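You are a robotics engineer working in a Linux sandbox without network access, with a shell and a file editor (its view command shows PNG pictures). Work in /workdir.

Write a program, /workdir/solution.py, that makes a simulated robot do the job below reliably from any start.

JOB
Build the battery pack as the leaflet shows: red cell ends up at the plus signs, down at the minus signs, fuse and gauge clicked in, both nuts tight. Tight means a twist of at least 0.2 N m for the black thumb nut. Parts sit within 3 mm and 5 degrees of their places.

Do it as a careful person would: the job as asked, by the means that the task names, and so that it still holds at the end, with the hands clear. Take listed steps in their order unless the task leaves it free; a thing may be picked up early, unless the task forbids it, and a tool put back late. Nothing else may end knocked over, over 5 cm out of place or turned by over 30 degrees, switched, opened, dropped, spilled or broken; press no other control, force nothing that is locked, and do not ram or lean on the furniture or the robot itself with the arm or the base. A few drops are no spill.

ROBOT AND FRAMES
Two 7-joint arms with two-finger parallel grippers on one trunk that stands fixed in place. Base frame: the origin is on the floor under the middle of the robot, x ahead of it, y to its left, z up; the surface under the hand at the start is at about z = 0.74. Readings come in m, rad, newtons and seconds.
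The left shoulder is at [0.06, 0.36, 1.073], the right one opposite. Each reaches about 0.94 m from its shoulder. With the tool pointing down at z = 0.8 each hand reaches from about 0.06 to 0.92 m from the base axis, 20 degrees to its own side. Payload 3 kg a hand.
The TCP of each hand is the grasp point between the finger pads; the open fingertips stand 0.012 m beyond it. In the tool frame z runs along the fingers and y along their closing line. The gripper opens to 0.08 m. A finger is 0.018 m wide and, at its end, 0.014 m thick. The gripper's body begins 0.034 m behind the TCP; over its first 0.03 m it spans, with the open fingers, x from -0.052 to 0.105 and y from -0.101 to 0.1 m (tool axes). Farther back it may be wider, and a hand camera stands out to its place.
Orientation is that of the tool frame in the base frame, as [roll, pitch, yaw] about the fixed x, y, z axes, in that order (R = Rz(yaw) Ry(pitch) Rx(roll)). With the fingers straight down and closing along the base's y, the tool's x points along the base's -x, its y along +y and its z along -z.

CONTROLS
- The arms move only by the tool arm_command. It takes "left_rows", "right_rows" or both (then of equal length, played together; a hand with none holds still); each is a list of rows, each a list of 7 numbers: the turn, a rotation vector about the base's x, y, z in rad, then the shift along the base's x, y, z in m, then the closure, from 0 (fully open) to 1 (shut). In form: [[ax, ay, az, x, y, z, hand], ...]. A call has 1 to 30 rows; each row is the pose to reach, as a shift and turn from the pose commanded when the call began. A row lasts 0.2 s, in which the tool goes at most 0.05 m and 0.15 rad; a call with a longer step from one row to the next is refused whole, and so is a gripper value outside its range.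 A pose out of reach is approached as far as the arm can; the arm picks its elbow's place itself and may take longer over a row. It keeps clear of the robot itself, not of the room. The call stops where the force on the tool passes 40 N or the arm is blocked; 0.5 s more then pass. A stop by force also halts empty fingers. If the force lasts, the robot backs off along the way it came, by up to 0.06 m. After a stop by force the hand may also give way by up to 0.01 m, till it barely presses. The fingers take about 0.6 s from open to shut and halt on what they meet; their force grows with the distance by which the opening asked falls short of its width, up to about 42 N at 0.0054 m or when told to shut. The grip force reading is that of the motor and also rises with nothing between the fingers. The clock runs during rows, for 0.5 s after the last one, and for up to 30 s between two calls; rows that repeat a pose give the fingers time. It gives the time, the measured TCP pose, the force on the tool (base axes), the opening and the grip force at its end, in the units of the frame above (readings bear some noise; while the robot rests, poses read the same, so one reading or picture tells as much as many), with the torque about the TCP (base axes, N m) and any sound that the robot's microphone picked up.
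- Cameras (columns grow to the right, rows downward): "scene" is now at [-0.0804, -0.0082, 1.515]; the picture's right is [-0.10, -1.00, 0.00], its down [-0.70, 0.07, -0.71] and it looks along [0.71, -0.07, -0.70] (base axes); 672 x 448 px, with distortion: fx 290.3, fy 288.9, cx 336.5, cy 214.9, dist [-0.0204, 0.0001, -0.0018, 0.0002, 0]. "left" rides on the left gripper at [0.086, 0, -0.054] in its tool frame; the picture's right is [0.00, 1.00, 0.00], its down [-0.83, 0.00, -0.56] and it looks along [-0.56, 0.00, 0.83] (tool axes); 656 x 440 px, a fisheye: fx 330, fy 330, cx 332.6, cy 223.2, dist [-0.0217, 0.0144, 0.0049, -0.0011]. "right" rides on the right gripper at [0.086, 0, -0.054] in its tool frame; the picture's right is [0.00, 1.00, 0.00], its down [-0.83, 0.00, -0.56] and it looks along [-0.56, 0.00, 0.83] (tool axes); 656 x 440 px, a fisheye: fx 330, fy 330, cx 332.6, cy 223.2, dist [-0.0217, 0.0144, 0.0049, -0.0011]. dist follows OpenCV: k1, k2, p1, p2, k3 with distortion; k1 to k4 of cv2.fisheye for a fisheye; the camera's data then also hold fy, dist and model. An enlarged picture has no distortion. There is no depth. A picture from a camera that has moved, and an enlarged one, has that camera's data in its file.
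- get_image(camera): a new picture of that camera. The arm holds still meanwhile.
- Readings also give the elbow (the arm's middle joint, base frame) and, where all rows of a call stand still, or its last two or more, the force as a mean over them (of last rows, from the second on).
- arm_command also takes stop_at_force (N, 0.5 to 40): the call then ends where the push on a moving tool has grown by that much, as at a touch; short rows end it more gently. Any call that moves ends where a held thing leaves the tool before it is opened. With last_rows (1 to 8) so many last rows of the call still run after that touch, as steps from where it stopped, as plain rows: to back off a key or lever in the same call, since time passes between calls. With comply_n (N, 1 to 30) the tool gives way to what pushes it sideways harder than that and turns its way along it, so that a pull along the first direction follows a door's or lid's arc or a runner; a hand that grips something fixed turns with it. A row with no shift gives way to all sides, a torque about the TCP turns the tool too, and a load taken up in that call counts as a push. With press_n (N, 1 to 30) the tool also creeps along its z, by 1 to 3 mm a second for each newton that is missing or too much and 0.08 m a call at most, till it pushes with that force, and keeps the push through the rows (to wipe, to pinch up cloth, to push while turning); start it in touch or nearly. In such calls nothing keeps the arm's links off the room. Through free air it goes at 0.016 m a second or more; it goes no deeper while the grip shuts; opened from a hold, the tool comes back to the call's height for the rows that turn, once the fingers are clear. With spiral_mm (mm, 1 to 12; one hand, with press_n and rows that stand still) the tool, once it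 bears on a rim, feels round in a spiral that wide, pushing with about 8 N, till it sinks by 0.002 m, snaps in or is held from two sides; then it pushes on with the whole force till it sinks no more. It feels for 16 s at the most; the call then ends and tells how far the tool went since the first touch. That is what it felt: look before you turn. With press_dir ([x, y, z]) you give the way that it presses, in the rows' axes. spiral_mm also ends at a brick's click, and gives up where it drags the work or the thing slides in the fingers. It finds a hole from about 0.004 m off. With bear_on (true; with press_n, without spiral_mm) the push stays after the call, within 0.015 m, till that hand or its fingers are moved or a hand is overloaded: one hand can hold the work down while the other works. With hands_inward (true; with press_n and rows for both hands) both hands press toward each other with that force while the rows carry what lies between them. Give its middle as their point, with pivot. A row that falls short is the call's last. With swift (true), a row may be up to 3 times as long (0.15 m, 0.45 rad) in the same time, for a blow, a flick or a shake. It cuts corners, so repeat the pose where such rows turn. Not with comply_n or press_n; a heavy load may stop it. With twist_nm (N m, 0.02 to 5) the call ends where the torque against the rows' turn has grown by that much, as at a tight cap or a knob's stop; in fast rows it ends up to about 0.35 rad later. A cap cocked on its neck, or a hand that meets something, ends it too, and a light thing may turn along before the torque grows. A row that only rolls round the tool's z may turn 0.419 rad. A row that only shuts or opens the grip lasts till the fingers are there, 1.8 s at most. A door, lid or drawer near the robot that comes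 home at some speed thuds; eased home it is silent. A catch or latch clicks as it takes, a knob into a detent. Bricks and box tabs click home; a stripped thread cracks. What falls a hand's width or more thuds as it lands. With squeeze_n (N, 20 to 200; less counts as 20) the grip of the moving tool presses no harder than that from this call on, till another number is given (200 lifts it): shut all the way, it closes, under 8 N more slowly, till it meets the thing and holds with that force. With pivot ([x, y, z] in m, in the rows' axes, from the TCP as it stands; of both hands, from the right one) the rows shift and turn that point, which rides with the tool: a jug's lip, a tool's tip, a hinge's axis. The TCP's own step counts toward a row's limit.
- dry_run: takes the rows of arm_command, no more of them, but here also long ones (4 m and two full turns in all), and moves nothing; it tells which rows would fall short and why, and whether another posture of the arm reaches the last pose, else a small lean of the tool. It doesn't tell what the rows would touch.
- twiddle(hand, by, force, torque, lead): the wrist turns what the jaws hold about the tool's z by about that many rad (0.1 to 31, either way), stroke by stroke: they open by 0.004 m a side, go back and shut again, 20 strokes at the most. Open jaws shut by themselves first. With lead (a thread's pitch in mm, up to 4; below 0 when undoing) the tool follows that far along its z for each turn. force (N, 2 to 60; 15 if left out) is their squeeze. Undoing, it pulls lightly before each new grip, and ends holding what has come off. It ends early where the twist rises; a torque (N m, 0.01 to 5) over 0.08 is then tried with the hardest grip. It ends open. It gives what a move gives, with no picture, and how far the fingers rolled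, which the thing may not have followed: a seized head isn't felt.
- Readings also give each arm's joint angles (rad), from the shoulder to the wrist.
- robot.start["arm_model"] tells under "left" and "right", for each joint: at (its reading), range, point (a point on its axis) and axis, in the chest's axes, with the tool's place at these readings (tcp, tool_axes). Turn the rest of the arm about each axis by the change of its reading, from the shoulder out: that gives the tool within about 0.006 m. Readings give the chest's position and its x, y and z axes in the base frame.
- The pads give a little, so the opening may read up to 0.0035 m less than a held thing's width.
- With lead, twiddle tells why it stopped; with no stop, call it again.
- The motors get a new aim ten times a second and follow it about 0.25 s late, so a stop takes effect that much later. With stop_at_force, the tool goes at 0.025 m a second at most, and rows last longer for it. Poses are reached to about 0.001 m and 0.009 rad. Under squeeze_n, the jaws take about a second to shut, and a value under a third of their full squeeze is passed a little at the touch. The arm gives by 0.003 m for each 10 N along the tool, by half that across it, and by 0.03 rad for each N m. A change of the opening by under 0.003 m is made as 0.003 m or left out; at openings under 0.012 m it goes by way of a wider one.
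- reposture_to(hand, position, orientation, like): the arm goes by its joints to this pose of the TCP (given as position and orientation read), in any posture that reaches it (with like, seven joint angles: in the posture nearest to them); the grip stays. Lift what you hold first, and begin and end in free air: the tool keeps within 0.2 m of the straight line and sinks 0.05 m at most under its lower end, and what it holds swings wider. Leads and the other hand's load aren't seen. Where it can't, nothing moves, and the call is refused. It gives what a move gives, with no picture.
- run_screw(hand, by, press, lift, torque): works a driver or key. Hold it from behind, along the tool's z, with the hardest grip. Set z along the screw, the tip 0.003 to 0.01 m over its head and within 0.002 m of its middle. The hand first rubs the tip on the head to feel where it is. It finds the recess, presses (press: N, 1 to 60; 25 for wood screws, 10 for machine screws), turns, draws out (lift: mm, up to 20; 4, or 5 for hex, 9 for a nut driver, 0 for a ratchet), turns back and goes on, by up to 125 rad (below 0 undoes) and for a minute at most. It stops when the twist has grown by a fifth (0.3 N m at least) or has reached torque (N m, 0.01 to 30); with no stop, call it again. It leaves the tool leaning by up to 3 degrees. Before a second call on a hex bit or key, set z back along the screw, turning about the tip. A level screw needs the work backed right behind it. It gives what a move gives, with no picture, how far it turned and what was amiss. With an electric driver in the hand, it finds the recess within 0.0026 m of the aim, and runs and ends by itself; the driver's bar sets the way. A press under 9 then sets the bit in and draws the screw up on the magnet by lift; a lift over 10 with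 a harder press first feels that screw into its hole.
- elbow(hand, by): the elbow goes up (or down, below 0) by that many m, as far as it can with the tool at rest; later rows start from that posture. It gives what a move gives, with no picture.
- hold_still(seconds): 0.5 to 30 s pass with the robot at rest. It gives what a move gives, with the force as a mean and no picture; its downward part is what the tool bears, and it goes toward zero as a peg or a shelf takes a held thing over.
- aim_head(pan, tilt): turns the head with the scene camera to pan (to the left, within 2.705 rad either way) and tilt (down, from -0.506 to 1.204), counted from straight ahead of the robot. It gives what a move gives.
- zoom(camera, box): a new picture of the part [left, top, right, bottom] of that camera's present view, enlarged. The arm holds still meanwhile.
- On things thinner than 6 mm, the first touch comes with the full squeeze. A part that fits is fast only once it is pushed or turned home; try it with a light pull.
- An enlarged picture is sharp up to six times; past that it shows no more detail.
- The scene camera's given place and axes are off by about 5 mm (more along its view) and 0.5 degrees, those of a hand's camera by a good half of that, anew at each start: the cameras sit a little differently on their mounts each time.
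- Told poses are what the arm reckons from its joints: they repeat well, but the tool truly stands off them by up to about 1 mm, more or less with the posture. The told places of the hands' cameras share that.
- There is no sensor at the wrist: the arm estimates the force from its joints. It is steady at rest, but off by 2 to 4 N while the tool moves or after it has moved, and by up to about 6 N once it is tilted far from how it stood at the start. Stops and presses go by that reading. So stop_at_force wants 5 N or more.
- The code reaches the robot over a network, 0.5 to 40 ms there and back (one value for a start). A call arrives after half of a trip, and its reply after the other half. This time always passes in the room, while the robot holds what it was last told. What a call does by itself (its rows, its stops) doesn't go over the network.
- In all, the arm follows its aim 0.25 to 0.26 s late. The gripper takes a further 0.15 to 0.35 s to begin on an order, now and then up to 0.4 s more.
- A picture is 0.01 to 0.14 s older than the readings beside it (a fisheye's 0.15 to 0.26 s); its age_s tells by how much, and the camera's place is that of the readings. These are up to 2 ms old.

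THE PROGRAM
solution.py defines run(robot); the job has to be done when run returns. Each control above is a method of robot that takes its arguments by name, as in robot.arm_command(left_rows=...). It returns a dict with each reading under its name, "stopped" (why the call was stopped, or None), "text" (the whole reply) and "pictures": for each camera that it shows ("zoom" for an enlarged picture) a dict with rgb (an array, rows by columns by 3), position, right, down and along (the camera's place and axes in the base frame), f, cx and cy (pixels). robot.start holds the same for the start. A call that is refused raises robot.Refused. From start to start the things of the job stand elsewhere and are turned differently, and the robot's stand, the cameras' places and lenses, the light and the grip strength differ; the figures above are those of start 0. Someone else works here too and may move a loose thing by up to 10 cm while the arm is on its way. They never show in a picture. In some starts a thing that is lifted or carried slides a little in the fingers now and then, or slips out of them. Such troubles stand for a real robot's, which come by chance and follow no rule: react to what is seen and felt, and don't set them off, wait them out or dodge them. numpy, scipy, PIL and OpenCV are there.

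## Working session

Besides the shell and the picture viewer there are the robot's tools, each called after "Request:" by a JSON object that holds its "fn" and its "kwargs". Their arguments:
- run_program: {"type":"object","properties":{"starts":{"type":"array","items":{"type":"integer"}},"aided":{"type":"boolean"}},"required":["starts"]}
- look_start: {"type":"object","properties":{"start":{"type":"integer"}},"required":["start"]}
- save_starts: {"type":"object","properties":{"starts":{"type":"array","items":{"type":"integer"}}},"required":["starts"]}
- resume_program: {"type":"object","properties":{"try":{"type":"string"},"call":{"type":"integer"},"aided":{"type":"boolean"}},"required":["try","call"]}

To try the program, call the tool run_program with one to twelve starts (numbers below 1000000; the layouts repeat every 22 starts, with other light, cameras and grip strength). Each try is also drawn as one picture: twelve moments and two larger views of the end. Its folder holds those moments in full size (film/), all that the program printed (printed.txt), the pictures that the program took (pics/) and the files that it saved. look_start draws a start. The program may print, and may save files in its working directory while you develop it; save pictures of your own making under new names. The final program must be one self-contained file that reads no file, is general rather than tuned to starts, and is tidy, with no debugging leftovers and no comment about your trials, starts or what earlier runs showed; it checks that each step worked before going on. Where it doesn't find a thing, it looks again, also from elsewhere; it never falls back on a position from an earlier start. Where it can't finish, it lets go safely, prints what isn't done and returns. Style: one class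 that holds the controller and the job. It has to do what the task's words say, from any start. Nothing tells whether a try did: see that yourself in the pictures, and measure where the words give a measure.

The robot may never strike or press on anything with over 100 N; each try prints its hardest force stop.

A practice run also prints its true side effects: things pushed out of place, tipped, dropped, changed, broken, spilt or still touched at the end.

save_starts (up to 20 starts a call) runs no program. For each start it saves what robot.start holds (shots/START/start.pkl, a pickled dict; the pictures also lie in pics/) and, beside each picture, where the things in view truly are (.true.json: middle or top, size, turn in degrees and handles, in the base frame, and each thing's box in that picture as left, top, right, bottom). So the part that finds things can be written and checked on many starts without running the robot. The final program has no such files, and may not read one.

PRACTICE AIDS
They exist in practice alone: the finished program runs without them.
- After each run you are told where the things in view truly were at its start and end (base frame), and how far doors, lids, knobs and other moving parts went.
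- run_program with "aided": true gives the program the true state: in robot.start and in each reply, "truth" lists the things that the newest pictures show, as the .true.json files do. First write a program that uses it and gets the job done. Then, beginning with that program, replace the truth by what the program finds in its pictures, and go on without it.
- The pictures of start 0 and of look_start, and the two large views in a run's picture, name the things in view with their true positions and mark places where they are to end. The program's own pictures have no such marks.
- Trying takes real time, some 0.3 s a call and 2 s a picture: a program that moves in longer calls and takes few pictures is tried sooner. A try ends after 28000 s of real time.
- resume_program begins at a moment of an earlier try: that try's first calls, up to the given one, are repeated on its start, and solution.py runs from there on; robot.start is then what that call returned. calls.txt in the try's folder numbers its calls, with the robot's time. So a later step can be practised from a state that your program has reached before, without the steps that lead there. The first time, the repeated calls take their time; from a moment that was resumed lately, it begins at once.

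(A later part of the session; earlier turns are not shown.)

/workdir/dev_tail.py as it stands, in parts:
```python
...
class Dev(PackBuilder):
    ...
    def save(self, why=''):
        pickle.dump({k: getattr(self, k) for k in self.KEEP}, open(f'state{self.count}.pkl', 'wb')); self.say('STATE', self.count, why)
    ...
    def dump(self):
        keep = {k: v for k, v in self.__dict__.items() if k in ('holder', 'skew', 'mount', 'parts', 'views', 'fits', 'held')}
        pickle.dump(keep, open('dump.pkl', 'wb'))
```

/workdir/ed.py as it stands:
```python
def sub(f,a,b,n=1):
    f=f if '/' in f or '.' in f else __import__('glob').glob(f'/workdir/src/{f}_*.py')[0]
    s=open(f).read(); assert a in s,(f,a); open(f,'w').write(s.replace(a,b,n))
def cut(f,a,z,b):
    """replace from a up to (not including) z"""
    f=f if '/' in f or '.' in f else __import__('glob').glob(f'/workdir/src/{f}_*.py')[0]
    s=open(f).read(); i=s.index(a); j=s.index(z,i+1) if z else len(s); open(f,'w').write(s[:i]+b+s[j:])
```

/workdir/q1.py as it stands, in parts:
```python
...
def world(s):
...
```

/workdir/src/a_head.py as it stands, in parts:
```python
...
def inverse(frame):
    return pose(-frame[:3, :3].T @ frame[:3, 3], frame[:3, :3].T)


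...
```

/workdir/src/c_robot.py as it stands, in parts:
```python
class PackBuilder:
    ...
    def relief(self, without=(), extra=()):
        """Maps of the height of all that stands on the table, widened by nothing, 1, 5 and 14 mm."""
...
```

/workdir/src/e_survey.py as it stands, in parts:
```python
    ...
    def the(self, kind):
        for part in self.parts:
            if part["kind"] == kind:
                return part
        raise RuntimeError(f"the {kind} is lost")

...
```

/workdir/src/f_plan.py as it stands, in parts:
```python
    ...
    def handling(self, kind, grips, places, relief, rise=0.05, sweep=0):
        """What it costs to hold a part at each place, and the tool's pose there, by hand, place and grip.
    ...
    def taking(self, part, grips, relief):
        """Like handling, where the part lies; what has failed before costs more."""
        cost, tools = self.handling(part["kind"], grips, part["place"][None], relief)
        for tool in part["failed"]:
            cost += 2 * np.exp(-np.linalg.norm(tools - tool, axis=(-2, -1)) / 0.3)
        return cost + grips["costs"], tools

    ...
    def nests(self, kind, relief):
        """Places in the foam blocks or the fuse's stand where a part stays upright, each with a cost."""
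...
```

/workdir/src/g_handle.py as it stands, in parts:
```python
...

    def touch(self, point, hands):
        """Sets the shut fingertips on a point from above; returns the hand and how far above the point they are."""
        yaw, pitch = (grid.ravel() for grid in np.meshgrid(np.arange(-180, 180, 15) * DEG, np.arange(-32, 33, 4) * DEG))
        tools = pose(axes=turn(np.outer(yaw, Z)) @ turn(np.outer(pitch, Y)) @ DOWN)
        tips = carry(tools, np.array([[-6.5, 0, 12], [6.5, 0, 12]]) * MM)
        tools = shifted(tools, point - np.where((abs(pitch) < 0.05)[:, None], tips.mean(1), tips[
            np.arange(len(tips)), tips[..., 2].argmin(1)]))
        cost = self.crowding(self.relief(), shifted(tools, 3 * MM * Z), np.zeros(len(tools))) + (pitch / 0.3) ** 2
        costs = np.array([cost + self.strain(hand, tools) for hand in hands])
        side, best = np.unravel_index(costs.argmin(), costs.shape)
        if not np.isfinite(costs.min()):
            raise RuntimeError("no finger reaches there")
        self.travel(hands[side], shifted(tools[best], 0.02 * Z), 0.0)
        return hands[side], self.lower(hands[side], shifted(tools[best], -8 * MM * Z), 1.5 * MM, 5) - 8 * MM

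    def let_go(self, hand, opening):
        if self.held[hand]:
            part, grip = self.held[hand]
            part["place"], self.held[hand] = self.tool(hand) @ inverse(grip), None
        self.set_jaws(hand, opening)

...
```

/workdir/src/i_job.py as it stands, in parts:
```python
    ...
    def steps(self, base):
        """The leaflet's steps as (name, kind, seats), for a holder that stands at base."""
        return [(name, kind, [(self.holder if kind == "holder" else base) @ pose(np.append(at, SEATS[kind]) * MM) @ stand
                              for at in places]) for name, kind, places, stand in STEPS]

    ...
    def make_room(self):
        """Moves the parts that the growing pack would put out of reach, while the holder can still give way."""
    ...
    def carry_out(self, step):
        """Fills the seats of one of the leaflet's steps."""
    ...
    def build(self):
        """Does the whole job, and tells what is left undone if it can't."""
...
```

```bash
cd /workdir; cat src/i_job.py src/z_run.py; cat dev_tail.py; cat q1.py; cat build.py
```

```text
    # ------------------------------------------------------------ the job

    def steps(self, base):
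        """The leaflet's steps as (name, kind, seats), for a holder that stands at base."""
        return [(name, kind, [(self.holder if kind == "holder" else base) @ pose(np.append(at, SEATS[kind]) * MM) @ stand
                              for at in places]) for name, kind, places, stand in STEPS]

    def loose(self, kind, seat):
        return [part for part in self.parts if part["kind"] == kind and not part["built"]
                and (kind != "cell" or part["place"][2, 2] * seat[2, 2] > -0.5)]

    def vacant(self, kind, seats):
        return [seat for seat in seats if not any(
            part["built"] and part["kind"] == kind and np.linalg.norm(part["place"][:2, 3] - seat[:2, 3]) < 0.008
            for part in self.parts)]

    def goals(self, kind, seats):
        """The places over these seats at which a part may be let go, with their costs."""
        lifts = np.array(self.kinds[kind].get("lifts", [0])) * MM
        return (np.array([shifted(seat, lift * Z) for seat in seats for lift in lifts]),
                np.tile(lifts - lifts[0], len(seats)) / 0.01)

    def next_hop(self, kind, seats):
        """The best hop that brings a loose part of this kind nearer to one of the seats, or clears its way."""
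        parts = self.loose(kind, seats[0])
        hops = list(filter(None, (self.plan(part, *self.goals(kind, seats)) for part in parts)))
        return min(hops or filter(None, map(self.unblock, parts)), key=lambda hop: hop["cost"], default=None)

    def move_aside(self, part, aside=lambda places: np.ones(len(places), bool)):
        """The best hop of a part to a free place, among those that aside allows."""
        seats = [seat for _, kind, seats in self.steps(self.holder) if kind == part["kind"] for seat in seats]
        return self.plan(part, *self.goals(part["kind"], seats), aside)

    def access(self, part, without=(), extra=()):
        """The least cost of taking a part in any way, and the tool's pose for that."""
        facts, relief = self.kinds[part["kind"]], self.relief([part, *without], extra)
        options = [self.taking(part, facts[name], relief) for name in ("grips", "snatches") if name in facts]
        return min(((cost.min(), tools.reshape(-1, 4, 4)[cost.argmin()]) for cost, tools in options),
                   key=lambda option: option[0])

    def unblock(self, part):
        """A hop that takes a neighbour out of the way of the hand that is to take this part; None if none does."""
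        empty = sum(other["built"] for other in self.parts) == 1
        others = [other for other in self.parts
                  if other is not part and (not other["built"] or empty and other["kind"] == "holder")]
        for other in sorted(others, key=lambda other: np.linalg.norm((other["place"] - part["place"])[:2, 3]))[:4]:
            cost, tool = self.access(part, [other])
            if cost < min(self.access(part)[0] - 1, 100):
                hand = cKDTree(carry(tool, np.vstack([self.finger_points(0.04), self.palm_skin])))
                points = self.kinds[other["kind"]]["skin"]
                hop = self.move_aside(other, lambda places: hand.query(carry(places, points))[0].min(1) > 0.035)
                if hop:
                    return hop
        return None

    def make_room(self):
        """Moves the parts that the growing pack would put out of reach, while the holder can still give way."""
        kinds, pack = [], []
        for _, kind, seats in self.steps(self.holder):
            for _ in range(6):
                gone = [part for part in self.parts if part["kind"] in kinds]
                shut_in = [part for part in self.loose(kind, seats[0]) if kind not in ("holder", "cell")
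                           and self.access(part, gone, pack)[0] > min(self.access(part)[0] + HOP, 100)]
                hop = shut_in and (self.move_aside(shut_in[0]) or self.unblock(shut_in[0]))
                if not hop:
                    break
                self.perform(hop)
            kinds.append(kind)
            pack += [(self.models[kind], seat) for seat in seats]

    def deliver(self, hop):
        """Brings the held part to the hop's place, by the means that suit it."""
        hand, place, kind, holder = hop["hand"], hop["place"], hop["part"]["kind"], self.the("holder")
        if hop["purpose"] == "stage" or kind == "holder":
            self.set_down(hand, place, hop["rough"])
        elif hop["purpose"] == "nest" and kind == "fuse":
            stand = dict(kind="stand", place=self.spot(*FUSE_STAND))
            self.plug(hand, stand, inverse(stand["place"]) @ place)
        elif hop["purpose"] == "nest":
            self.put(hand, place, min(self.scenery, key=lambda item: np.linalg.norm((item[1] - place)[:2, 3])))
        elif kind == "nut":
            self.screw_on(hand, place, hop["width"] + PLAY)
        elif kind in SOCKETS:
            self.plug(hand, self.the("board"), inverse(holder["place"] @ pose(SEATS["board"] * MM * Z)) @ place)
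        elif kind == "link":
            self.put(hand, place, (self.models["frame"], holder["place"] @ pose(SEATS["frame"] * MM * Z)))
        else:
            self.put(hand, place, self.item(holder))

    def resting(self, hop, seats):
        """Where a part should come to rest when it is let go at the end of a hop."""
        kind, place = hop["part"]["kind"], hop["place"]
        if hop["purpose"] == "goal":
            seat = min(seats, key=lambda seat: np.linalg.norm((seat - place)[:2, 3]))
            return pose(seat[:3, 3], place[:3, :3])
        return self.spot(*FUSE_STAND) if hop["purpose"] == "nest" and kind == "fuse" else place

    def locate(self, part, place, views):
        """Fits a part that has just been let go near this place; returns where it is and how well that matches."""
        kind, loosely = part["kind"], len(views) > 1
        spread = (2, 2, 3 if loosely else 0.4, 2 + 3 * loosely, 2 + 3 * loosely, 0.01 if kind == "cell" else 4)
        guesses = [place] + [part["place"]] * loosely
        if kind == "nut":
            guesses = [guess @ turned for guess in guesses for turned in spun([0, 10, 20])]
        others = self.around(place[:3, 3], part)
        return max((self.fit(self.models[kind], guess, views, others, spread, finest=0.6 if kind == "nut" else 0.3)
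                    for guess in guesses), key=lambda finding: finding[1])

    def review(self, hop, seats, delivered):
        """Looks at how the part has come to lie; it counts as built only if it is seen in its seat."""
        part, kind = hop["part"], hop["part"]["kind"]
        place = self.resting(hop, seats) if delivered else part["place"]
        middle, radius = self.middle(kind, place), self.kinds[kind]["radius"] + 0.012
        found, match = self.locate(part, place, [self.snap(hop["hand"], middle, radius)])
        if match < 0.45 or not self.sits(kind, found, place):
            views = [self.look(middle, radius, 0.2, (0.45, side, -1)) for side in (0.55, -0.55)]
            found, match = self.locate(part, place, list(filter(None, views))) if any(views) else (found, match)
        if match < 0.4:
            self.forget(part)
        else:
            part.update(place=found, built=delivered and hop["purpose"] == "goal" and self.sits(kind, found, place))

    def sits(self, kind, place, seat):
        moved, turned = self.apart(kind, place, seat)
        return moved < 1.6 * MM and turned < 1.5 if kind == "holder" else moved < 2.5 * MM and turned < 4

    def perform(self, hop, seats=()):
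        """Carries out a hop. After a mishap the part is set down, or looked for, and left for a new try."""
        hand, taken, delivered = hop["hand"], False, False
        try:
            taken = self.take(hop)
            if taken:
                hop["part"]["built"] = False
                self.deliver(hop)
                self.let_go(hand, hop["width"] + PLAY)
                delivered = True
        except RuntimeError as mishap:
            print(mishap)
            hop["part"]["failed"].append(hop["take"])
            if self.held[hand]:
                self.hold_on(hand)
        if taken:
            self.retire(self.OTHER[hand])
            self.rise(hand, 0.045)
            self.review(hop, seats, delivered)

    def hold_on(self, hand):
        """Empties a hand after a mishap: what it still holds is set down on the mat."""
        try:
            self.play(hand, [self.aim[hand]] * 4)
            if self.opening(hand) > 2 * MM:
                self.park(hand)
        except RuntimeError:
            self.play(hand, [self.aim[hand]] * 4)
            if self.opening(hand) > 2 * MM:
                raise
        self.let_go(hand, self.opening(hand) + 0.03 * bool(self.held[hand]))

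    def carry_out(self, step):
        """Fills the seats of one of the leaflet's steps."""
        name, kind, seats = self.steps(self.the("holder")["place"])[step]
        for _ in range(6 + 4 * len(seats)):
            if not self.vacant(kind, seats):
                return
            hop = self.next_hop(kind, self.vacant(kind, seats))
            if hop is None:
                raise RuntimeError(f"there is no way to fit the {name}")
            self.perform(hop, seats)
        if self.vacant(kind, seats):
            raise RuntimeError(f"too many tries at the {name}")

    def build(self):
        """Does the whole job, and tells what is left undone if it can't."""
        step = 0
        try:
            self.survey()
            self.make_room()
            for step in range(len(STEPS)):
                self.carry_out(step)
            print("The pack is built.")
        except (RuntimeError, self.robot.Refused) as trouble:
            print(f"Stopped: {trouble}. Not done: {', '.join(name for name, *_ in STEPS[step:])}.")
        for hand in self.SIDES:
            try:
                if self.held[hand]:
                    self.hold_on(hand)
                self.retire(hand)
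            except (RuntimeError, self.robot.Refused) as trouble:
                print(f"The {hand} hand could not be cleared: {trouble}.")


def run(robot):
    PackBuilder(robot).build()


import pickle, os, time, sys, traceback
np.set_printoptions(precision=1, suppress=True, linewidth=170)
def lean_of(t): return int(round(np.linalg.norm(swing_and_yaw(t)[0]) / DEG))
class Dev(PackBuilder):
    count = 0
    KEEP = ('holder', 'skew', 'mount', 'parts', 'held', 'aim', 'closure', 'arrivals', 'leaflet', 'mat_colour', 'count', 'lens')
    def __init__(self, robot, state=None):
        global print
        print = lambda *a, p=print: (self.out.write('PRINT ' + ' '.join(map(str, a)) + '\n'), p(f'[{self.count}]', *a))
        self.out = open('log.txt', 'w'); self.fits = []; self.views = []; self.t0 = time.time(); self.quiet = 0
        if state:
            S = pickle.load(open(state, 'rb')); start = robot.start
            robot.start = dict(start, pictures=S['lens'])
        super().__init__(robot)
        if state:
            self.__dict__.update(S); self.lay_out()
            if 'holder' in self.missing(): self.parts.insert(0, dict(kind='holder', place=self.holder, built=True, failed=[]))
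    def save(self, why=''):
        pickle.dump({k: getattr(self, k) for k in self.KEEP}, open(f'state{self.count}.pkl', 'wb')); self.say('STATE', self.count, why)
    def say(self, *a, loud=False):
        t = ' '.join(f'{x:.2f}' if isinstance(x, (float, np.floating)) else str(x) for x in a)
        self.out.write(f"[{self.count} {self.now['time']:.0f}s] {t}\n"); self.out.flush()
        if loud: print(t)
    def loc(self, p):
        q = inverse(self.holder) @ p
        return f"{q[:3, 3] * 1e3} tilt {np.degrees(np.arccos(min(1, abs(q[2, 2])))):.1f} yaw {np.degrees(np.arctan2(q[1, 0], q[0, 0])):.1f}"
    def call(self, control, **arguments):
        reply = super().call(control, **arguments)
        self.count += 1
        extra = {k: v for k, v in reply.items() if k not in ('text', 'pictures', 'truth', 'time', 'stopped') and not k.startswith(('left', 'right', 'chest', 'head')) and v}
        extra.pop('stop', 0); extra = {k: v for k, v in extra.items() if not k.startswith(('stop', 'the left tool', 'the right tool'))}
        if reply.get('stopped') and 'stop_at_force' not in arguments or extra: self.say('  reply:', str(reply.get('stopped')).split('): ')[-1].split(';')[0][:120], str(extra)[:300])
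        self.last = reply
        if control in ('elbow', 'reposture_to'): h = arguments['hand']; self.say('  ' + control, h, self.swivel(h) / DEG, np.array(self.now[h + '_joint angles']), 'tool moved', np.linalg.norm((self.tool(h) - self.aim[h])[:3, 3]) * 1e3)
        return reply
    def view_of(self, hand, picture):
        v = super().view_of(hand, picture); v['number'] = self.count + 0; v['age'] = picture.get('age_s', 0); v['width'] = self.opening(hand)
        self.views.append({k: x for k, x in v.items() if k not in ('log', 'screens')})
        return v
    def fit(self, model, place, views, others=(), *a, **k):
        r = super().fit(model, place, views, others, *a, **k)
        if not self.quiet:
            name = lambda m: next((n for n, x in self.models.items() if x is m), None)
            self.fits.append(dict(view=[v['number'] for v in views], kind=name(model), start=place, place=r[0], share=r[1], others=[(name(m), p) for m, p in others if name(m)]))
            d = r[0] @ inverse(place)
            if not self.mute: self.say('    fit', name(model), 'v', *[v['number'] for v in views], r[1], 'moved', (r[0][:3, 3] - place[:3, 3]) * 1e3, turn_of(d) / DEG)
        return r
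    def hush(name):
        def f(self, *a, **k):
            self.quiet += 1
            try: return getattr(PackBuilder, name)(self, *a, **k)
            finally: self.quiet -= 1
        return f
    scan, calibrate, find_leaflet, find_holder = map(hush, ('scan', 'calibrate', 'find_leaflet', 'find_holder'))
    def study(self, kind, place, *a):
        r = super().study(kind, place, *a); self.say('  study', kind, self.loc(r[0]), r[1]); return r
    def forget(self, part):
        self.say('FORGET', part['kind'], self.loc(part['place']), loud=True); super().forget(part)
        self.say('  now', self.parts[-1]['kind'], self.loc(self.parts[-1]['place']), 'missing', self.missing(), loud=True)
    def lower(self, hand, goal, *a, **k):
        r = super().lower(hand, goal, *a, **k)
        self.say('  lower', 'STOP' if self.last['stopped'] else '', 'short', r * 1e3, 'xy', (self.tool(hand) - goal)[:2, 3] * 1e3, 'F', np.array(self.now[hand + '_ft_force'])); return r
    def press(self, hand, force, *a, **k):
        t = self.tool(hand); r = super().press(hand, force, *a, **k)
        self.say('  press', force, k, 'moved', (self.tool(hand) - t)[:3, 3] * 1e3, 'F', np.array(self.now[hand + '_ft_force'])); return r
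    def set_jaws(self, hand, o):
        super().set_jaws(hand, o); self.screwing or self.say('  jaws', o * 1e3, '->', self.opening(hand) * 1e3)
    def perform(self, hop, *a):
        self.save()
        self.say('HOP', hop['part']['kind'], hop['hand'], hop['purpose'], 'rough' * int(hop['rough']), 'cost', hop['cost'], 'lean', lean_of(hop['take']), lean_of(hop['place'] @ inverse(hop['part']['place']) @ hop['take']), 'from', self.loc(hop['part']['place']), 'real', int(time.time() - self.t0))
        r = super().perform(hop, *a)
        self.say('  ended', self.loc(hop['part']['place']), 'built' * hop['part']['built']); return r
    def adjust(self, scene, spread, *a, **k):
        r = super().adjust(scene, spread, *a, **k)
        if len(spread) == 18: self.lined = scene(r[0]), r[0], r[1]
        return r
    def line_up(self, hand, base, k, hands):
        r = super().line_up(hand, base, k, hands); sights, values, share = self.lined
        name = lambda m: next((n for n, x in self.models.items() if x is m), None)
        for m, p, v, o in sights:
            self.fits.append(dict(view=[v['number']], kind=name(m), start=p, place=p, share=share, others=[(name(m), p) for m, p in o if name(m)]))
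        q = inverse(base['place'] @ k) @ self.tool(hand) @ inverse(self.held[hand][1]) @ pose(-6.9 * MM * Z)
        self.say('  line_up', share, 'tip', q[:3, 3] * 1e3, turn_of(q) / DEG, 'values', values / spreads(np.ones(18))); return r
    feeding = film = None
    def feed(self, hand, home, *a):
        self.feeding = home; self.trace = []
        try: r = super().feed(hand, home, *a)
        finally: self.feeding = None; self.say('  fed', ' '.join(self.trace))
        self.say('  feed ->', r); return r
    def play(self, hand, poses, **k):
        r = super().play(hand, poses, **k)
        if self.screwing is not None and 'twist_nm' in k:
            f = self.force(hand); self.screwing.append(f"{self.now[hand + '_ft_torque'][2]:.2f}({np.hypot(*f[:2]):.0f},{f[2]:.0f})" + (f"!{np.linalg.norm(turn_of(inverse(poses[0]) @ self.tool(hand))) / DEG:.0f}" if r else ''))
        if self.feeding is not None:
            H = self.holder[:3, :3].T; o = H @ (self.tool(hand) - self.feeding)[:3, 3] * 1e3; f = H @ self.force(hand)
            self.trace.append(f'{o[2]:.1f}:{f[2]:.0f}({o[0]:.1f},{o[1]:.1f}|{f[0]:.0f},{f[1]:.0f})')
            if self.film and f[2] > self.film:
                keep = self.now; self.film = f[2] + 4; [self.snap(h, self.feeding[:3, 3] - 0.012 * Z, 0.028) for h in self.SIDES]; self.now = keep; self.trace.append(f'<{self.count}>')
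        return r
    def check_grip(self, hand, *a):
        g = self.held[hand][1]; n = len(self.fits); self.mute = 1
        try: super().check_grip(hand, *a)
        finally:
            self.mute = 0; d = inverse(self.held[hand][1]) @ inverse(inverse(g))
            self.say('  grip', self.held[hand][0]['kind'], 'v', a[0]['number'], 'best', max(f['share'] for f in self.fits[n:]), 'n', len(self.fits) - n, 'moved', (inverse(self.held[hand][1]) - inverse(g))[:3, 3] * 1e3, turn_of(d) / DEG)
    mute = 0
    def locate(self, part, place, views):
        self.mute = 1; r = super().locate(part, place, views); self.mute = 0
        self.say('  locate v', *[v['number'] for v in views], r[1], self.loc(r[0]), 'off', self.apart(part['kind'], r[0], place)[0] * 1e3); return r
    def screw_on(self, *a):
        self.screwing = []
        try: super().screw_on(*a)
        finally: self.say('  strokes', ' '.join(self.screwing)); self.screwing = None
    screwing = None
    def park(self, hand):
        self.say('PARK', loud=True); super().park(hand)
    def dump(self):
        keep = {k: v for k, v in self.__dict__.items() if k in ('holder', 'skew', 'mount', 'parts', 'views', 'fits', 'held')}
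        pickle.dump(keep, open('dump.pkl', 'wb'))
__name__='x';exec(open('o7.py').read())
def world(s):
    setup(s);W=pickle.load(open(f'v/world{s}.pkl','rb'));b.leaflet=(b.models['leaflet'],W['leaflet']);b.lay_out()
    b.parts=[p for p in W['parts'] if p['kind']!='gauge']
    for t in truth(s):
        k,p=truepose(t)
        if k=='gauge' or (k=='cell' and all(np.linalg.norm(q['place'][:3,3]-p[:3,3])>.01 for q in b.parts)): b.parts.append(dict(kind=k,place=p,built=False))
    if 'gauge' in b.missing(): b.parts+=[p for p in W['parts'] if p['kind']=='gauge']
    for p in b.parts: p['failed']=[]
    b.parts.insert(0,dict(kind='holder',place=b.holder,built=True,failed=[]))
def lean(t): return int(round(np.linalg.norm(swing_and_yaw(t)[0])/DEG))
def perform(h,seats=()):
    h['put']=h['place']@inverse(h['part']['place'])@h['take'];kind=h['part']['kind']
    if kind!='cell' or h['cost']>2 or h['purpose']!='goal': out.append(f"{kind[:3]}{h['hand'][0].upper()}{lean(h['take'])}/{lean(h['put'])}{'~'*int(h['rough'])}{'' if h['purpose']=='goal' else '>'+h['purpose'][0]}({h['cost']:.1f})")
    h['part'].update(place=b.resting(h,seats),built=h['purpose']=='goal')
b.perform=perform
for s in map(int,sys.argv[1:]):
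    world(s);t=time.time();out=[];b.make_room();out.append(f'|{time.time()-t:.0f}s|')
    for step in range(len(STEPS)):
        try: b.carry_out(step)
        except RuntimeError as e:
            out.append(f'FAIL {e}');_,kind,seats=b.steps(b.holder)[step]
            for p,q in zip(b.loose(kind,seats[0]),b.vacant(kind,seats)): p.update(place=q,built=True)
    print(s,round(time.time()-t),'s',' '.join(out),flush=True)
import sys,glob
s=''.join(open(f).read() for f in sorted(glob.glob('/workdir/src/[a-y]_*.py')))
if len(sys.argv)>1: s+=open('/workdir/dev_tail.py').read()+open('/workdir/'+sys.argv[1]).read()+''.join('\n'+a for a in sys.argv[2:])+'\n'
else: s+=open('/workdir/src/z_run.py').read()
open('/workdir/solution.py','w').write(s)
```

```bash
cd /workdir; cat > full.py <<'E'
def run(robot):
    b = Dev(robot)
    try:
        b.build()
    except Exception:
        print(traceback.format_exc()[-1200:])
    b.save('end'); b.dump(); print('real', int(time.time() - b.t0), 'sim', int(b.now['time']), 'calls', b.count)
E
python - <<'E'
from ed import *
cut('g','    def touch(self, point, hands):','    def let_go(self','')
E
python build.py full.py; python -c "import solution"; cat o7.py | head -30
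```

```text
exec(open('off.py').read())
C=pickle.load(open('surveys.pkl','rb'))
NAMES={'pack cell':'cell','cell frame':'frame','link plate':'link','protection board':'board','pack hood':'hood','pack fuse':'fuse','gauge module':'gauge','black thumb nut':'nut'}
def truth(s): return json.load(open(glob.glob(f'shots/{s}/pics/*scene*.true.json')[0]))['things']
def setup(s):
    c=C[s];b.holder=c['holder'];b.skew=c['skew'];b.parts=[];b.mat_colour={};b.leaflet=(b.models['foam'],pose());b.lay_out()
    V=[dict(v,log=np.log(v['rgb'].astype(np.float32)+12),screens=[(b.finger,v['tool']@side@pose(Y*v['width']/2)) for side in spun([0,180])]+[(b.palm,v['tool'])]) for v in c['views']]
    return V
def report(s):
    T=truth(s);out=[]
    for p in b.parts:
        c=carry(p['place'],b.kinds[p['kind']]['middle']);t=min((t for t in T if NAMES[t['name']]==p['kind']),key=lambda t:np.linalg.norm(t['centre']-c))
        e=np.linalg.norm(t['centre']-c)*1e3;yaw=np.arctan2(p['place'][1,0],p['place'][0,0])/DEG;n=b.kinds[p['kind']]['turns'];ey=(yaw-t['yaw']+180/n)%(360/n)-180/n
        bad=(e>4 or (n<10 and abs(ey)>4) or (p['kind']=='cell' and (p['place'][2,2]<0)!=(t['tilt']>90))) and not(p['kind']=='nut' and e>20)
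        out.append(f"{p['kind'][:2]}{p['match']:.2f}"+(f"!!({e:.0f},{ey:.0f})" if bad else ''))
    print(s,' '.join(out),'MISSING',b.missing())
if __name__=='__main__':
  W={}
  for s in map(int,sys.argv[1:]):
    V=setup(s);t=time.time();b.find_leaflet([V[0],V[4]]);t1=time.time();notes={}
    b.study=lambda k,p:(notes.setdefault(k,[]).append(1),(p,.46))[1]
    b.scan(V);report(s);print('   leaflet',(inverse(b.holder)@b.leaflet[1])[:3,3]*1e3,notes,round(time.time()-t1))
    pickle.dump(dict(holder=b.holder,parts=b.parts,leaflet=b.leaflet[1]),open(f'v/world{s}.pkl','wb'))
def truepose(t):
    k=NAMES[t['name']];R=turn(Z*t['yaw']*DEG)
    if k in('fuse','gauge'): R=R@ON_FRONT[:3,:3]
    if k=='cell' and t['tilt']>90: R=R@FLIPPED[:3,:3]
    return k,pose(t['centre']-R@b.kinds[k]['middle'],R)
```

Request:
{"fn": "run_program", "kwargs": {"starts": [0,2,8,9]}}

```text
start 0: the program ran to its end; ended at 128 s after 60 calls; force stops 0; side effects: none; picture: runs/034_start0/film.png
truly, at the start (base frame, m): pack cell middle [0.616, 0.32, 0.78], turned -173.0 degrees; pack cell middle [0.65, 0.281, 0.78], turned -90.0 degrees; pack cell middle [0.65, 0.227, 0.78], turned -90.0 degrees; pack cell middle [0.627, 0.103, 0.78], turned -4.0 degrees; pack cell middle [0.712, 0.335, 0.78], turned -90.0 degrees; pack cell middle [0.754, 0.292, 0.78], turned -77.0 degrees; pack cell middle [0.737, 0.218, 0.78], turned 151.0 degrees; pack cell middle [0.712, 0.173, 0.78], turned -90.0 degrees; cell frame middle [0.836, 0.216, 0.758], turned 178.0 degrees; link plate middle [0.704, -0.047, 0.753], turned 2.0 degrees; link plate middle [0.882, 0.102, 0.753], turned -54.0 degrees; protection board middle [0.607, -0.315, 0.759], turned 58.0 degrees; pack hood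 middle [0.853, -0.362, 0.764], turned -92.0 degrees; pack fuse middle [0.705, -0.201, 0.751], turned -122.0 degrees; gauge module middle [0.705, -0.426, 0.746], turned 9.0 degrees; black thumb nut middle [0.766, -0.279, 0.756], turned 34.0 degrees
truly, at the end (base frame, m): pack cell middle [0.616, 0.32, 0.78], turned -173.0 degrees; pack cell middle [0.65, 0.281, 0.78], turned -90.0 degrees; pack cell middle [0.65, 0.227, 0.78], turned -90.0 degrees; pack cell middle [0.763, -0.012, 0.786], turned -26.0 degrees; pack cell middle [0.712, 0.335, 0.78], turned -90.0 degrees; pack cell middle [0.754, 0.292, 0.78], turned -77.0 degrees; pack cell middle [0.737, 0.218, 0.78], turned 151.0 degrees; pack cell middle [0.712, 0.173, 0.78], turned -90.0 degrees; cell frame middle [0.836, 0.216, 0.758], turned 178.0 degrees; link plate middle [0.704, -0.047, 0.753], turned 2.0 degrees; link plate middle [0.882, 0.102, 0.753], turned -54.0 degrees; protection board middle [0.607, -0.315, 0.759], turned 58.0 degrees; pack hood middle [0.853, -0.362, 0.764], turned -92.0 degrees; pack fuse middle [0.705, -0.201, 0.751], turned -122.0 degrees; gauge module middle [0.705, -0.426, 0.746], turned 9.0 degrees; black thumb nut middle [0.766, -0.279, 0.756], turned 34.0 degrees
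[60] Traceback (most recent call last):
  File "solution.py", line 1777, in run
    b.build()
    ~~~~~~~^^
  File "solution.py", line 1642, in build
    self.carry_out(step)
    ~~~~~~~~~~~~~~^^^^^^
  File "solution.py", line 1631, in carry_out
    self.perform(hop, seats)
    ~~~~~~~~~~~~^^^^^^^^^^^^
  File "solution.py", line 1726, in perform
    self.say('  ended', self.loc(hop['part']['place']), 'built' * hop['part']['built']); return r
                                                        ~~~~~~~~^~~~~~~~~~~~~~~~~~~~~~
TypeError: can't multiply sequence by non-int of type 'numpy.bool'

[60] real 188 sim 128 calls 60

start 2: the program ran to its end; ended at 132 s after 61 calls; force stops 0; side effects: none; picture: runs/034_start2/film.png
truly, at the start (base frame, m): pack cell middle [0.566, 0.337, 0.78], turned -169.0 degrees; pack cell middle [0.6, 0.281, 0.78], turned -90.0 degrees; pack cell middle [0.6, 0.227, 0.78], turned -90.0 degrees; pack cell middle [0.546, 0.16, 0.78], turned 123.0 degrees; pack cell middle [0.662, 0.335, 0.78], turned -90.0 degrees; pack cell middle [0.692, 0.266, 0.78], turned -157.0 degrees; pack cell middle [0.662, 0.227, 0.78], turned -90.0 degrees; pack cell middle [0.662, 0.173, 0.78], turned -90.0 degrees; cell frame middle [0.777, 0.221, 0.758], turned -76.0 degrees; link plate middle [0.612, 0.086, 0.753], turned 83.0 degrees; link plate middle [0.549, -0.088, 0.753], turned -93.0 degrees; protection board middle [0.567, -0.337, 0.755], turned -56.0 degrees; pack hood middle [0.82, -0.349, 0.764], turned 136.0 degrees; pack fuse middle [0.711, -0.201, 0.751], turned 52.0 degrees; gauge module middle [0.699, -0.398, 0.75], turned -127.0 degrees; black thumb nut middle [0.688, -0.296, 0.756], turned -90.0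 degrees
truly, at the end (base frame, m): pack cell middle [0.566, 0.337, 0.78], turned -169.0 degrees; pack cell middle [0.6, 0.281, 0.78], turned -90.0 degrees; pack cell middle [0.6, 0.227, 0.78], turned -90.0 degrees; pack cell middle [0.546, 0.16, 0.78], turned 123.0 degrees; pack cell middle [0.662, 0.335, 0.78], turned -90.0 degrees; pack cell middle [0.692, 0.266, 0.78], turned -157.0 degrees; pack cell middle [0.713, -0.012, 0.786], turned -105.0 degrees; pack cell middle [0.662, 0.173, 0.78], turned -90.0 degrees; cell frame middle [0.777, 0.221, 0.758], turned -76.0 degrees; link plate middle [0.612, 0.086, 0.753], turned 83.0 degrees; link plate middle [0.549, -0.088, 0.753], turned -93.0 degrees; protection board middle [0.567, -0.337, 0.755], turned -56.0 degrees; pack hood middle [0.82, -0.349, 0.764], turned 136.0 degrees; pack fuse middle [0.711, -0.201, 0.751], turned 52.0 degrees; gauge module middle [0.699, -0.398, 0.75], turned -127.0 degrees; black thumb nut middle [0.688, -0.296, 0.756], turned -90.0 degrees
[61] Traceback (most recent call last):
  File "solution.py", line 1777, in run
    b.build()
    ~~~~~~~^^
  File "solution.py", line 1642, in build
    self.carry_out(step)
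    ~~~~~~~~~~~~~~^^^^^^
  File "solution.py", line 1631, in carry_out
    self.perform(hop, seats)
    ~~~~~~~~~~~~^^^^^^^^^^^^
  File "solution.py", line 1726, in perform
    self.say('  ended', self.loc(hop['part']['place']), 'built' * hop['part']['built']); return r
                                                        ~~~~~~~~^~~~~~~~~~~~~~~~~~~~~~
TypeError: can't multiply sequence by non-int of type 'numpy.bool'

[61] real 196 sim 132 calls 61

start 8: the program ran to its end; ended at 136 s after 63 calls; force stops 0; side effects: none; picture: runs/034_start8/film.png
truly, at the start (base frame, m): pack cell middle [0.488, 0.271, 0.78], turned 107.0 degrees; pack cell middle [0.55, 0.231, 0.78], turned -90.0 degrees; pack cell middle [0.55, 0.177, 0.78], turned -90.0 degrees; pack cell middle [0.566, 0.097, 0.78], turned 4.0 degrees; pack cell middle [0.612, 0.285, 0.78], turned -90.0 degrees; pack cell middle [0.612, 0.231, 0.78], turned -90.0 degrees; pack cell middle [0.637, 0.164, 0.78], turned 173.0 degrees; pack cell middle [0.612, 0.123, 0.78], turned -90.0 degrees; cell frame middle [0.708, 0.204, 0.758], turned -90.0 degrees; link plate middle [0.585, 0.033, 0.753], turned -42.0 degrees; link plate middle [0.756, 0.071, 0.753], turned -91.0 degrees; protection board middle [0.532, -0.405, 0.758], turned 68.0 degrees; pack hood middle [0.728, -0.285, 0.764], turned -90.0 degrees; pack fuse middle [0.65, -0.25, 0.751], turned 49.0 degrees; gauge module middle [0.702, -0.393, 0.754], turned 70.0 degrees; black thumb nut middle [0.627, -0.329, 0.756], turned 28.0 degrees
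truly, at the end (base frame, m): pack cell middle [0.488, 0.271, 0.78], turned 107.0 degrees; pack cell middle [0.55, 0.231, 0.78], turned -90.0 degrees; pack cell middle [0.55, 0.177, 0.78], turned -90.0 degrees; pack cell middle [0.566, 0.097, 0.78], turned 4.0 degrees; pack cell middle [0.612, 0.285, 0.78], turned -90.0 degrees; pack cell middle [0.612, 0.231, 0.78], turned -90.0 degrees; pack cell middle [0.663, -0.062, 0.786], turned 158.0 degrees; pack cell middle [0.612, 0.123, 0.78], turned -90.0 degrees; cell frame middle [0.708, 0.204, 0.758], turned -90.0 degrees; link plate middle [0.585, 0.033, 0.753], turned -42.0 degrees; link plate middle [0.756, 0.071, 0.753], turned -91.0 degrees; protection board middle [0.532, -0.405, 0.758], turned 68.0 degrees; pack hood middle [0.728, -0.285, 0.764], turned -90.0 degrees; pack fuse middle [0.65, -0.25, 0.751], turned 49.0 degrees; gauge module middle [0.702, -0.393, 0.754], turned 70.0 degrees; black thumb nut middle [0.627, -0.329, 0.756], turned 28.0 degrees
[63] Traceback (most recent call last):
  File "solution.py", line 1777, in run
    b.build()
    ~~~~~~~^^
  File "solution.py", line 1642, in build
    self.carry_out(step)
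    ~~~~~~~~~~~~~~^^^^^^
  File "solution.py", line 1631, in carry_out
    self.perform(hop, seats)
    ~~~~~~~~~~~~^^^^^^^^^^^^
  File "solution.py", line 1726, in perform
    self.say('  ended', self.loc(hop['part']['place']), 'built' * hop['part']['built']); return r
                                                        ~~~~~~~~^~~~~~~~~~~~~~~~~~~~~~
TypeError: can't multiply sequence by non-int of type 'numpy.bool'

[63] real 208 sim 136 calls 63

start 9: the program ran to its end; ended at 128 s after 61 calls; force stops 0; side effects: none; picture: runs/034_start9/film.png
truly, at the start (base frame, m): pack cell middle [0.543, 0.335, 0.78], turned 180.0 degrees; pack cell middle [0.6, 0.281, 0.78], turned -90.0 degrees; pack cell middle [0.6, 0.227, 0.78], turned -90.0 degrees; pack cell middle [0.599, 0.136, 0.78], turned -152.0 degrees; pack cell middle [0.662, 0.335, 0.78], turned -90.0 degrees; pack cell middle [0.662, 0.281, 0.78], turned -90.0 degrees; pack cell middle [0.662, 0.227, 0.78], turned -90.0 degrees; pack cell middle [0.662, 0.173, 0.78], turned -90.0 degrees; cell frame middle [0.765, 0.196, 0.758], turned 47.0 degrees; link plate middle [0.825, 0.083, 0.753], turned 170.0 degrees; link plate middle [0.589, 0.041, 0.753], turned 61.0 degrees; protection board middle [0.801, -0.379, 0.755], turned 166.0 degrees; pack hood middle [0.575, -0.364, 0.764], turned 75.0 degrees; pack fuse middle [0.691, -0.139, 0.751], turned 114.0 degrees; gauge module middle [0.874, -0.245, 0.751], turned 170.0 degrees; black thumb nut middle [0.698, -0.275, 0.756], turned -14.0 degrees
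truly, at the end (base frame, m): pack cell middle [0.543, 0.335, 0.78], turned 180.0 degrees; pack cell middle [0.6, 0.281, 0.78], turned -90.0 degrees; pack cell middle [0.6, 0.227, 0.78], turned -90.0 degrees; pack cell middle [0.599, 0.136, 0.78], turned -152.0 degrees; pack cell middle [0.662, 0.335, 0.78], turned -90.0 degrees; pack cell middle [0.662, 0.281, 0.78], turned -90.0 degrees; pack cell middle [0.713, -0.012, 0.786], turned -105.0 degrees; pack cell middle [0.662, 0.173, 0.78], turned -90.0 degrees; cell frame middle [0.765, 0.196, 0.758], turned 47.0 degrees; link plate middle [0.825, 0.083, 0.753], turned 170.0 degrees; link plate middle [0.589, 0.041, 0.753], turned 61.0 degrees; protection board middle [0.801, -0.379, 0.755], turned 166.0 degrees; pack hood middle [0.575, -0.364, 0.764], turned 75.0 degrees; pack fuse middle [0.691, -0.139, 0.751], turned 114.0 degrees; gauge module middle [0.874, -0.245, 0.751], turned 170.0 degrees; black thumb nut middle [0.698, -0.275, 0.756], turned -14.0 degrees
[61] Traceback (most recent call last):
  File "solution.py", line 1777, in run
    b.build()
    ~~~~~~~^^
  File "solution.py", line 1642, in build
    self.carry_out(step)
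    ~~~~~~~~~~~~~~^^^^^^
  File "solution.py", line 1631, in carry_out
    self.perform(hop, seats)
    ~~~~~~~~~~~~^^^^^^^^^^^^
  File "solution.py", line 1726, in perform
    self.say('  ended', self.loc(hop['part']['place']), 'built' * hop['part']['built']); return r
                                                        ~~~~~~~~^~~~~~~~~~~~~~~~~~~~~~
TypeError: can't multiply sequence by non-int of type 'numpy.bool'

[61] real 186 sim 128 calls 61
```

```bash
cd /workdir; export OMP_NUM_THREADS=1; sed -i "s/'built' \* hop\['part'\]\['built'\]/'built' * bool(hop['part']['built'])/" dev_tail.py; cat > q4.py <<'E'
src=open('q1.py').read().split("for s in map")[0]; exec(src)
s=int(sys.argv[1]);world(s);out=[];b.make_room()
for step in range(6): b.carry_out(step)
print(out)
part=b.the('fuse');kind='fuse';facts=b.kinds[kind];relief=b.relief([part]);grips=facts['grips']
for p in b.parts:
    if not p['built']: print(p['kind'],(inverse(b.holder)@p['place'])[:3,3]*1e3)
first,takes=b.taking(part,grips,relief)
print('first',first[:,0].round(1)); print('weak',grips['weak'].astype(int))
_,_,seats=b.steps(b.holder)[6]
ends,puts=b.handling(kind,grips,np.array(seats),relief,0.07);print('ends',ends[:,0].round(1))
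st=np.array([p for p,_ in b.nests(kind,relief)]);stops,rests=b.handling(kind,grips,st,relief);print('stops',stops.round(1))
E
python q4.py 7; cat runs/034_start0/log.txt | head -40
```

```text
['fraL7/7(0.0)', 'linR7/7(0.1)', 'linR0/0(0.5)', 'boaR0/0(2.0)']
hood [267.23 133.09   0.08]
nut [333.4  -29.53   0.  ]
nut [356.3  -98.41   0.  ]
fuse [219.18  37.14   2.6 ]
gauge [432.6  -54.22  -1.71]
first [[inf inf inf inf inf inf inf inf inf inf inf inf inf inf inf inf inf inf inf inf inf inf inf inf inf inf inf inf inf inf inf inf inf inf inf inf inf inf inf inf inf]
 [inf inf inf inf inf inf inf inf inf inf 0.7 inf inf 1.1 inf 1.2 inf 2.  inf inf inf inf inf inf inf inf 0.7 inf 0.2 inf 0.8 inf inf inf inf inf inf inf inf inf inf]]
weak [0 0 0 0 0 0 0 0 0 1 1 1 1 1 1 1 1 1 1 1 1 1 1 1 1 1 1 1 1 1 1 1 1 1 1 1 1 1 1 1 1]
ends [[0.  0.  0.  inf 0.  inf 0.1 0.4 0.2 inf inf inf inf inf inf inf inf inf inf inf inf inf inf inf inf inf inf inf inf inf inf inf inf inf inf inf inf inf inf inf inf]
 [0.  0.  0.  0.  0.  0.1 0.6 0.1 0.7 inf inf inf inf inf inf inf inf inf inf inf inf inf inf inf inf inf inf inf inf inf inf inf inf inf inf inf inf inf inf inf inf]]
stops [[[inf inf inf inf inf inf inf inf inf inf inf inf inf inf inf inf inf inf inf inf inf inf inf inf inf inf inf inf inf inf inf inf inf inf inf inf inf inf inf inf inf]
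  [inf inf inf inf inf inf inf inf inf inf inf inf inf inf inf inf inf inf inf inf inf inf inf inf inf inf inf inf inf inf inf inf inf inf inf inf inf inf inf inf inf]
  [inf inf inf inf inf inf inf inf inf inf inf inf inf inf inf inf inf inf inf inf inf inf inf inf inf inf inf inf inf inf inf inf inf inf inf inf inf inf inf inf inf]
  [inf inf inf inf inf inf inf inf inf inf inf inf inf inf inf inf inf inf inf inf inf inf inf inf inf inf inf inf inf inf inf inf inf inf inf inf inf inf inf inf inf]
  [inf inf inf inf inf inf inf inf inf inf inf inf inf inf inf inf inf inf inf inf inf inf inf inf inf inf inf inf inf inf inf inf inf inf inf inf inf inf inf inf inf]]

 [[0.  0.  0.  0.1 0.1 0.1 0.2 0.3 0.3 inf inf inf inf inf inf inf inf inf inf inf inf inf inf inf inf inf inf inf inf inf inf inf inf inf inf inf inf inf inf inf inf]
  [0.  0.  0.  0.1 0.1 0.1 0.2 0.3 0.3 inf inf inf inf inf inf inf inf inf inf inf inf inf inf inf inf inf inf inf inf inf inf inf inf inf inf inf inf inf inf inf inf]
  [0.  0.  0.  0.  0.1 0.1 0.1 0.3 0.2 inf inf inf inf inf inf inf inf inf inf inf inf inf inf inf inf inf inf inf inf inf inf inf inf inf inf inf inf inf inf inf inf]
  [0.  0.  0.  0.1 0.1 0.2 0.2 0.4 0.4 inf inf inf inf inf inf inf inf inf inf inf inf inf inf inf inf inf inf inf inf inf inf inf inf inf inf inf inf inf inf inf inf]
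  [0.  0.  0.  0.  0.1 0.1 0.1 0.2 0.2 inf inf inf inf inf inf inf inf inf inf inf inf inf inf inf inf inf inf inf inf inf inf inf inf inf inf inf inf inf inf inf inf]]]
[43 94s]   study fuse [202.9 -68.8   3.6] tilt 89.3 yaw -32.5 0.63
[47 103s]   study gauge [424.6 -70.7  -1.3] tilt 88.8 yaw 98.7 0.58
[47 103s] STATE 47 
[47 103s] HOP cell right goal  cost 0.00 lean 0 0 from [-102.7 -147.8   32.5] tilt 0.0 yaw 90.0 real 159
[49 113s]     fit cell v 49 0.82 moved [-0.5 -0.6  0. ] [ 0. -0. -0.]
[51 116s]   lower  short -0.00 xy [-0.2 -0.4] F [0.3 1.4 0.4]
[52 117s]   lower  short -0.10 xy [0.  0.3] F [0.1 1.8 0.7]
[53 118s]   jaws 0.00 -> 17.20
[55 121s]   grip cell v 55 best 0.75 n 1 moved [-0.   0.1 -0. ] [ 0.  -0.2 -0.1]
[55 121s]     fit holder v 55 0.82 moved [-0.3 -0.7  0.3] [ 0.1 -0.1 -0. ]
[57 125s]   lower  short 0.18 xy [0.2 0.3] F [-2.5  0.2 -0.4]
[58 127s]   jaws 26.40 -> 26.20
[60 128s]   locate v 60 0.83 [ 13.1 -12.5  38.6] tilt 0.1 yaw 75.0 off 1.22
PRINT Traceback (most recent call last):
  File "solution.py", line 1777, in run
    b.build()
    ~~~~~~~^^
  File "solution.py", line 1642, in build
    self.carry_out(step)
    ~~~~~~~~~~~~~~^^^^^^
  File "solution.py", line 1631, in carry_out
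    self.perform(hop, seats)
    ~~~~~~~~~~~~^^^^^^^^^^^^
  File "solution.py", line 1726, in perform
    self.say('  ended', self.loc(hop['part']['place']), 'built' * hop['part']['built']); return r
                                                        ~~~~~~~~^~~~~~~~~~~~~~~~~~~~~~
TypeError: can't multiply sequence by non-int of type 'numpy.bool'

[60 128s] STATE 60 end
PRINT real 188 sim 128 calls 60
```

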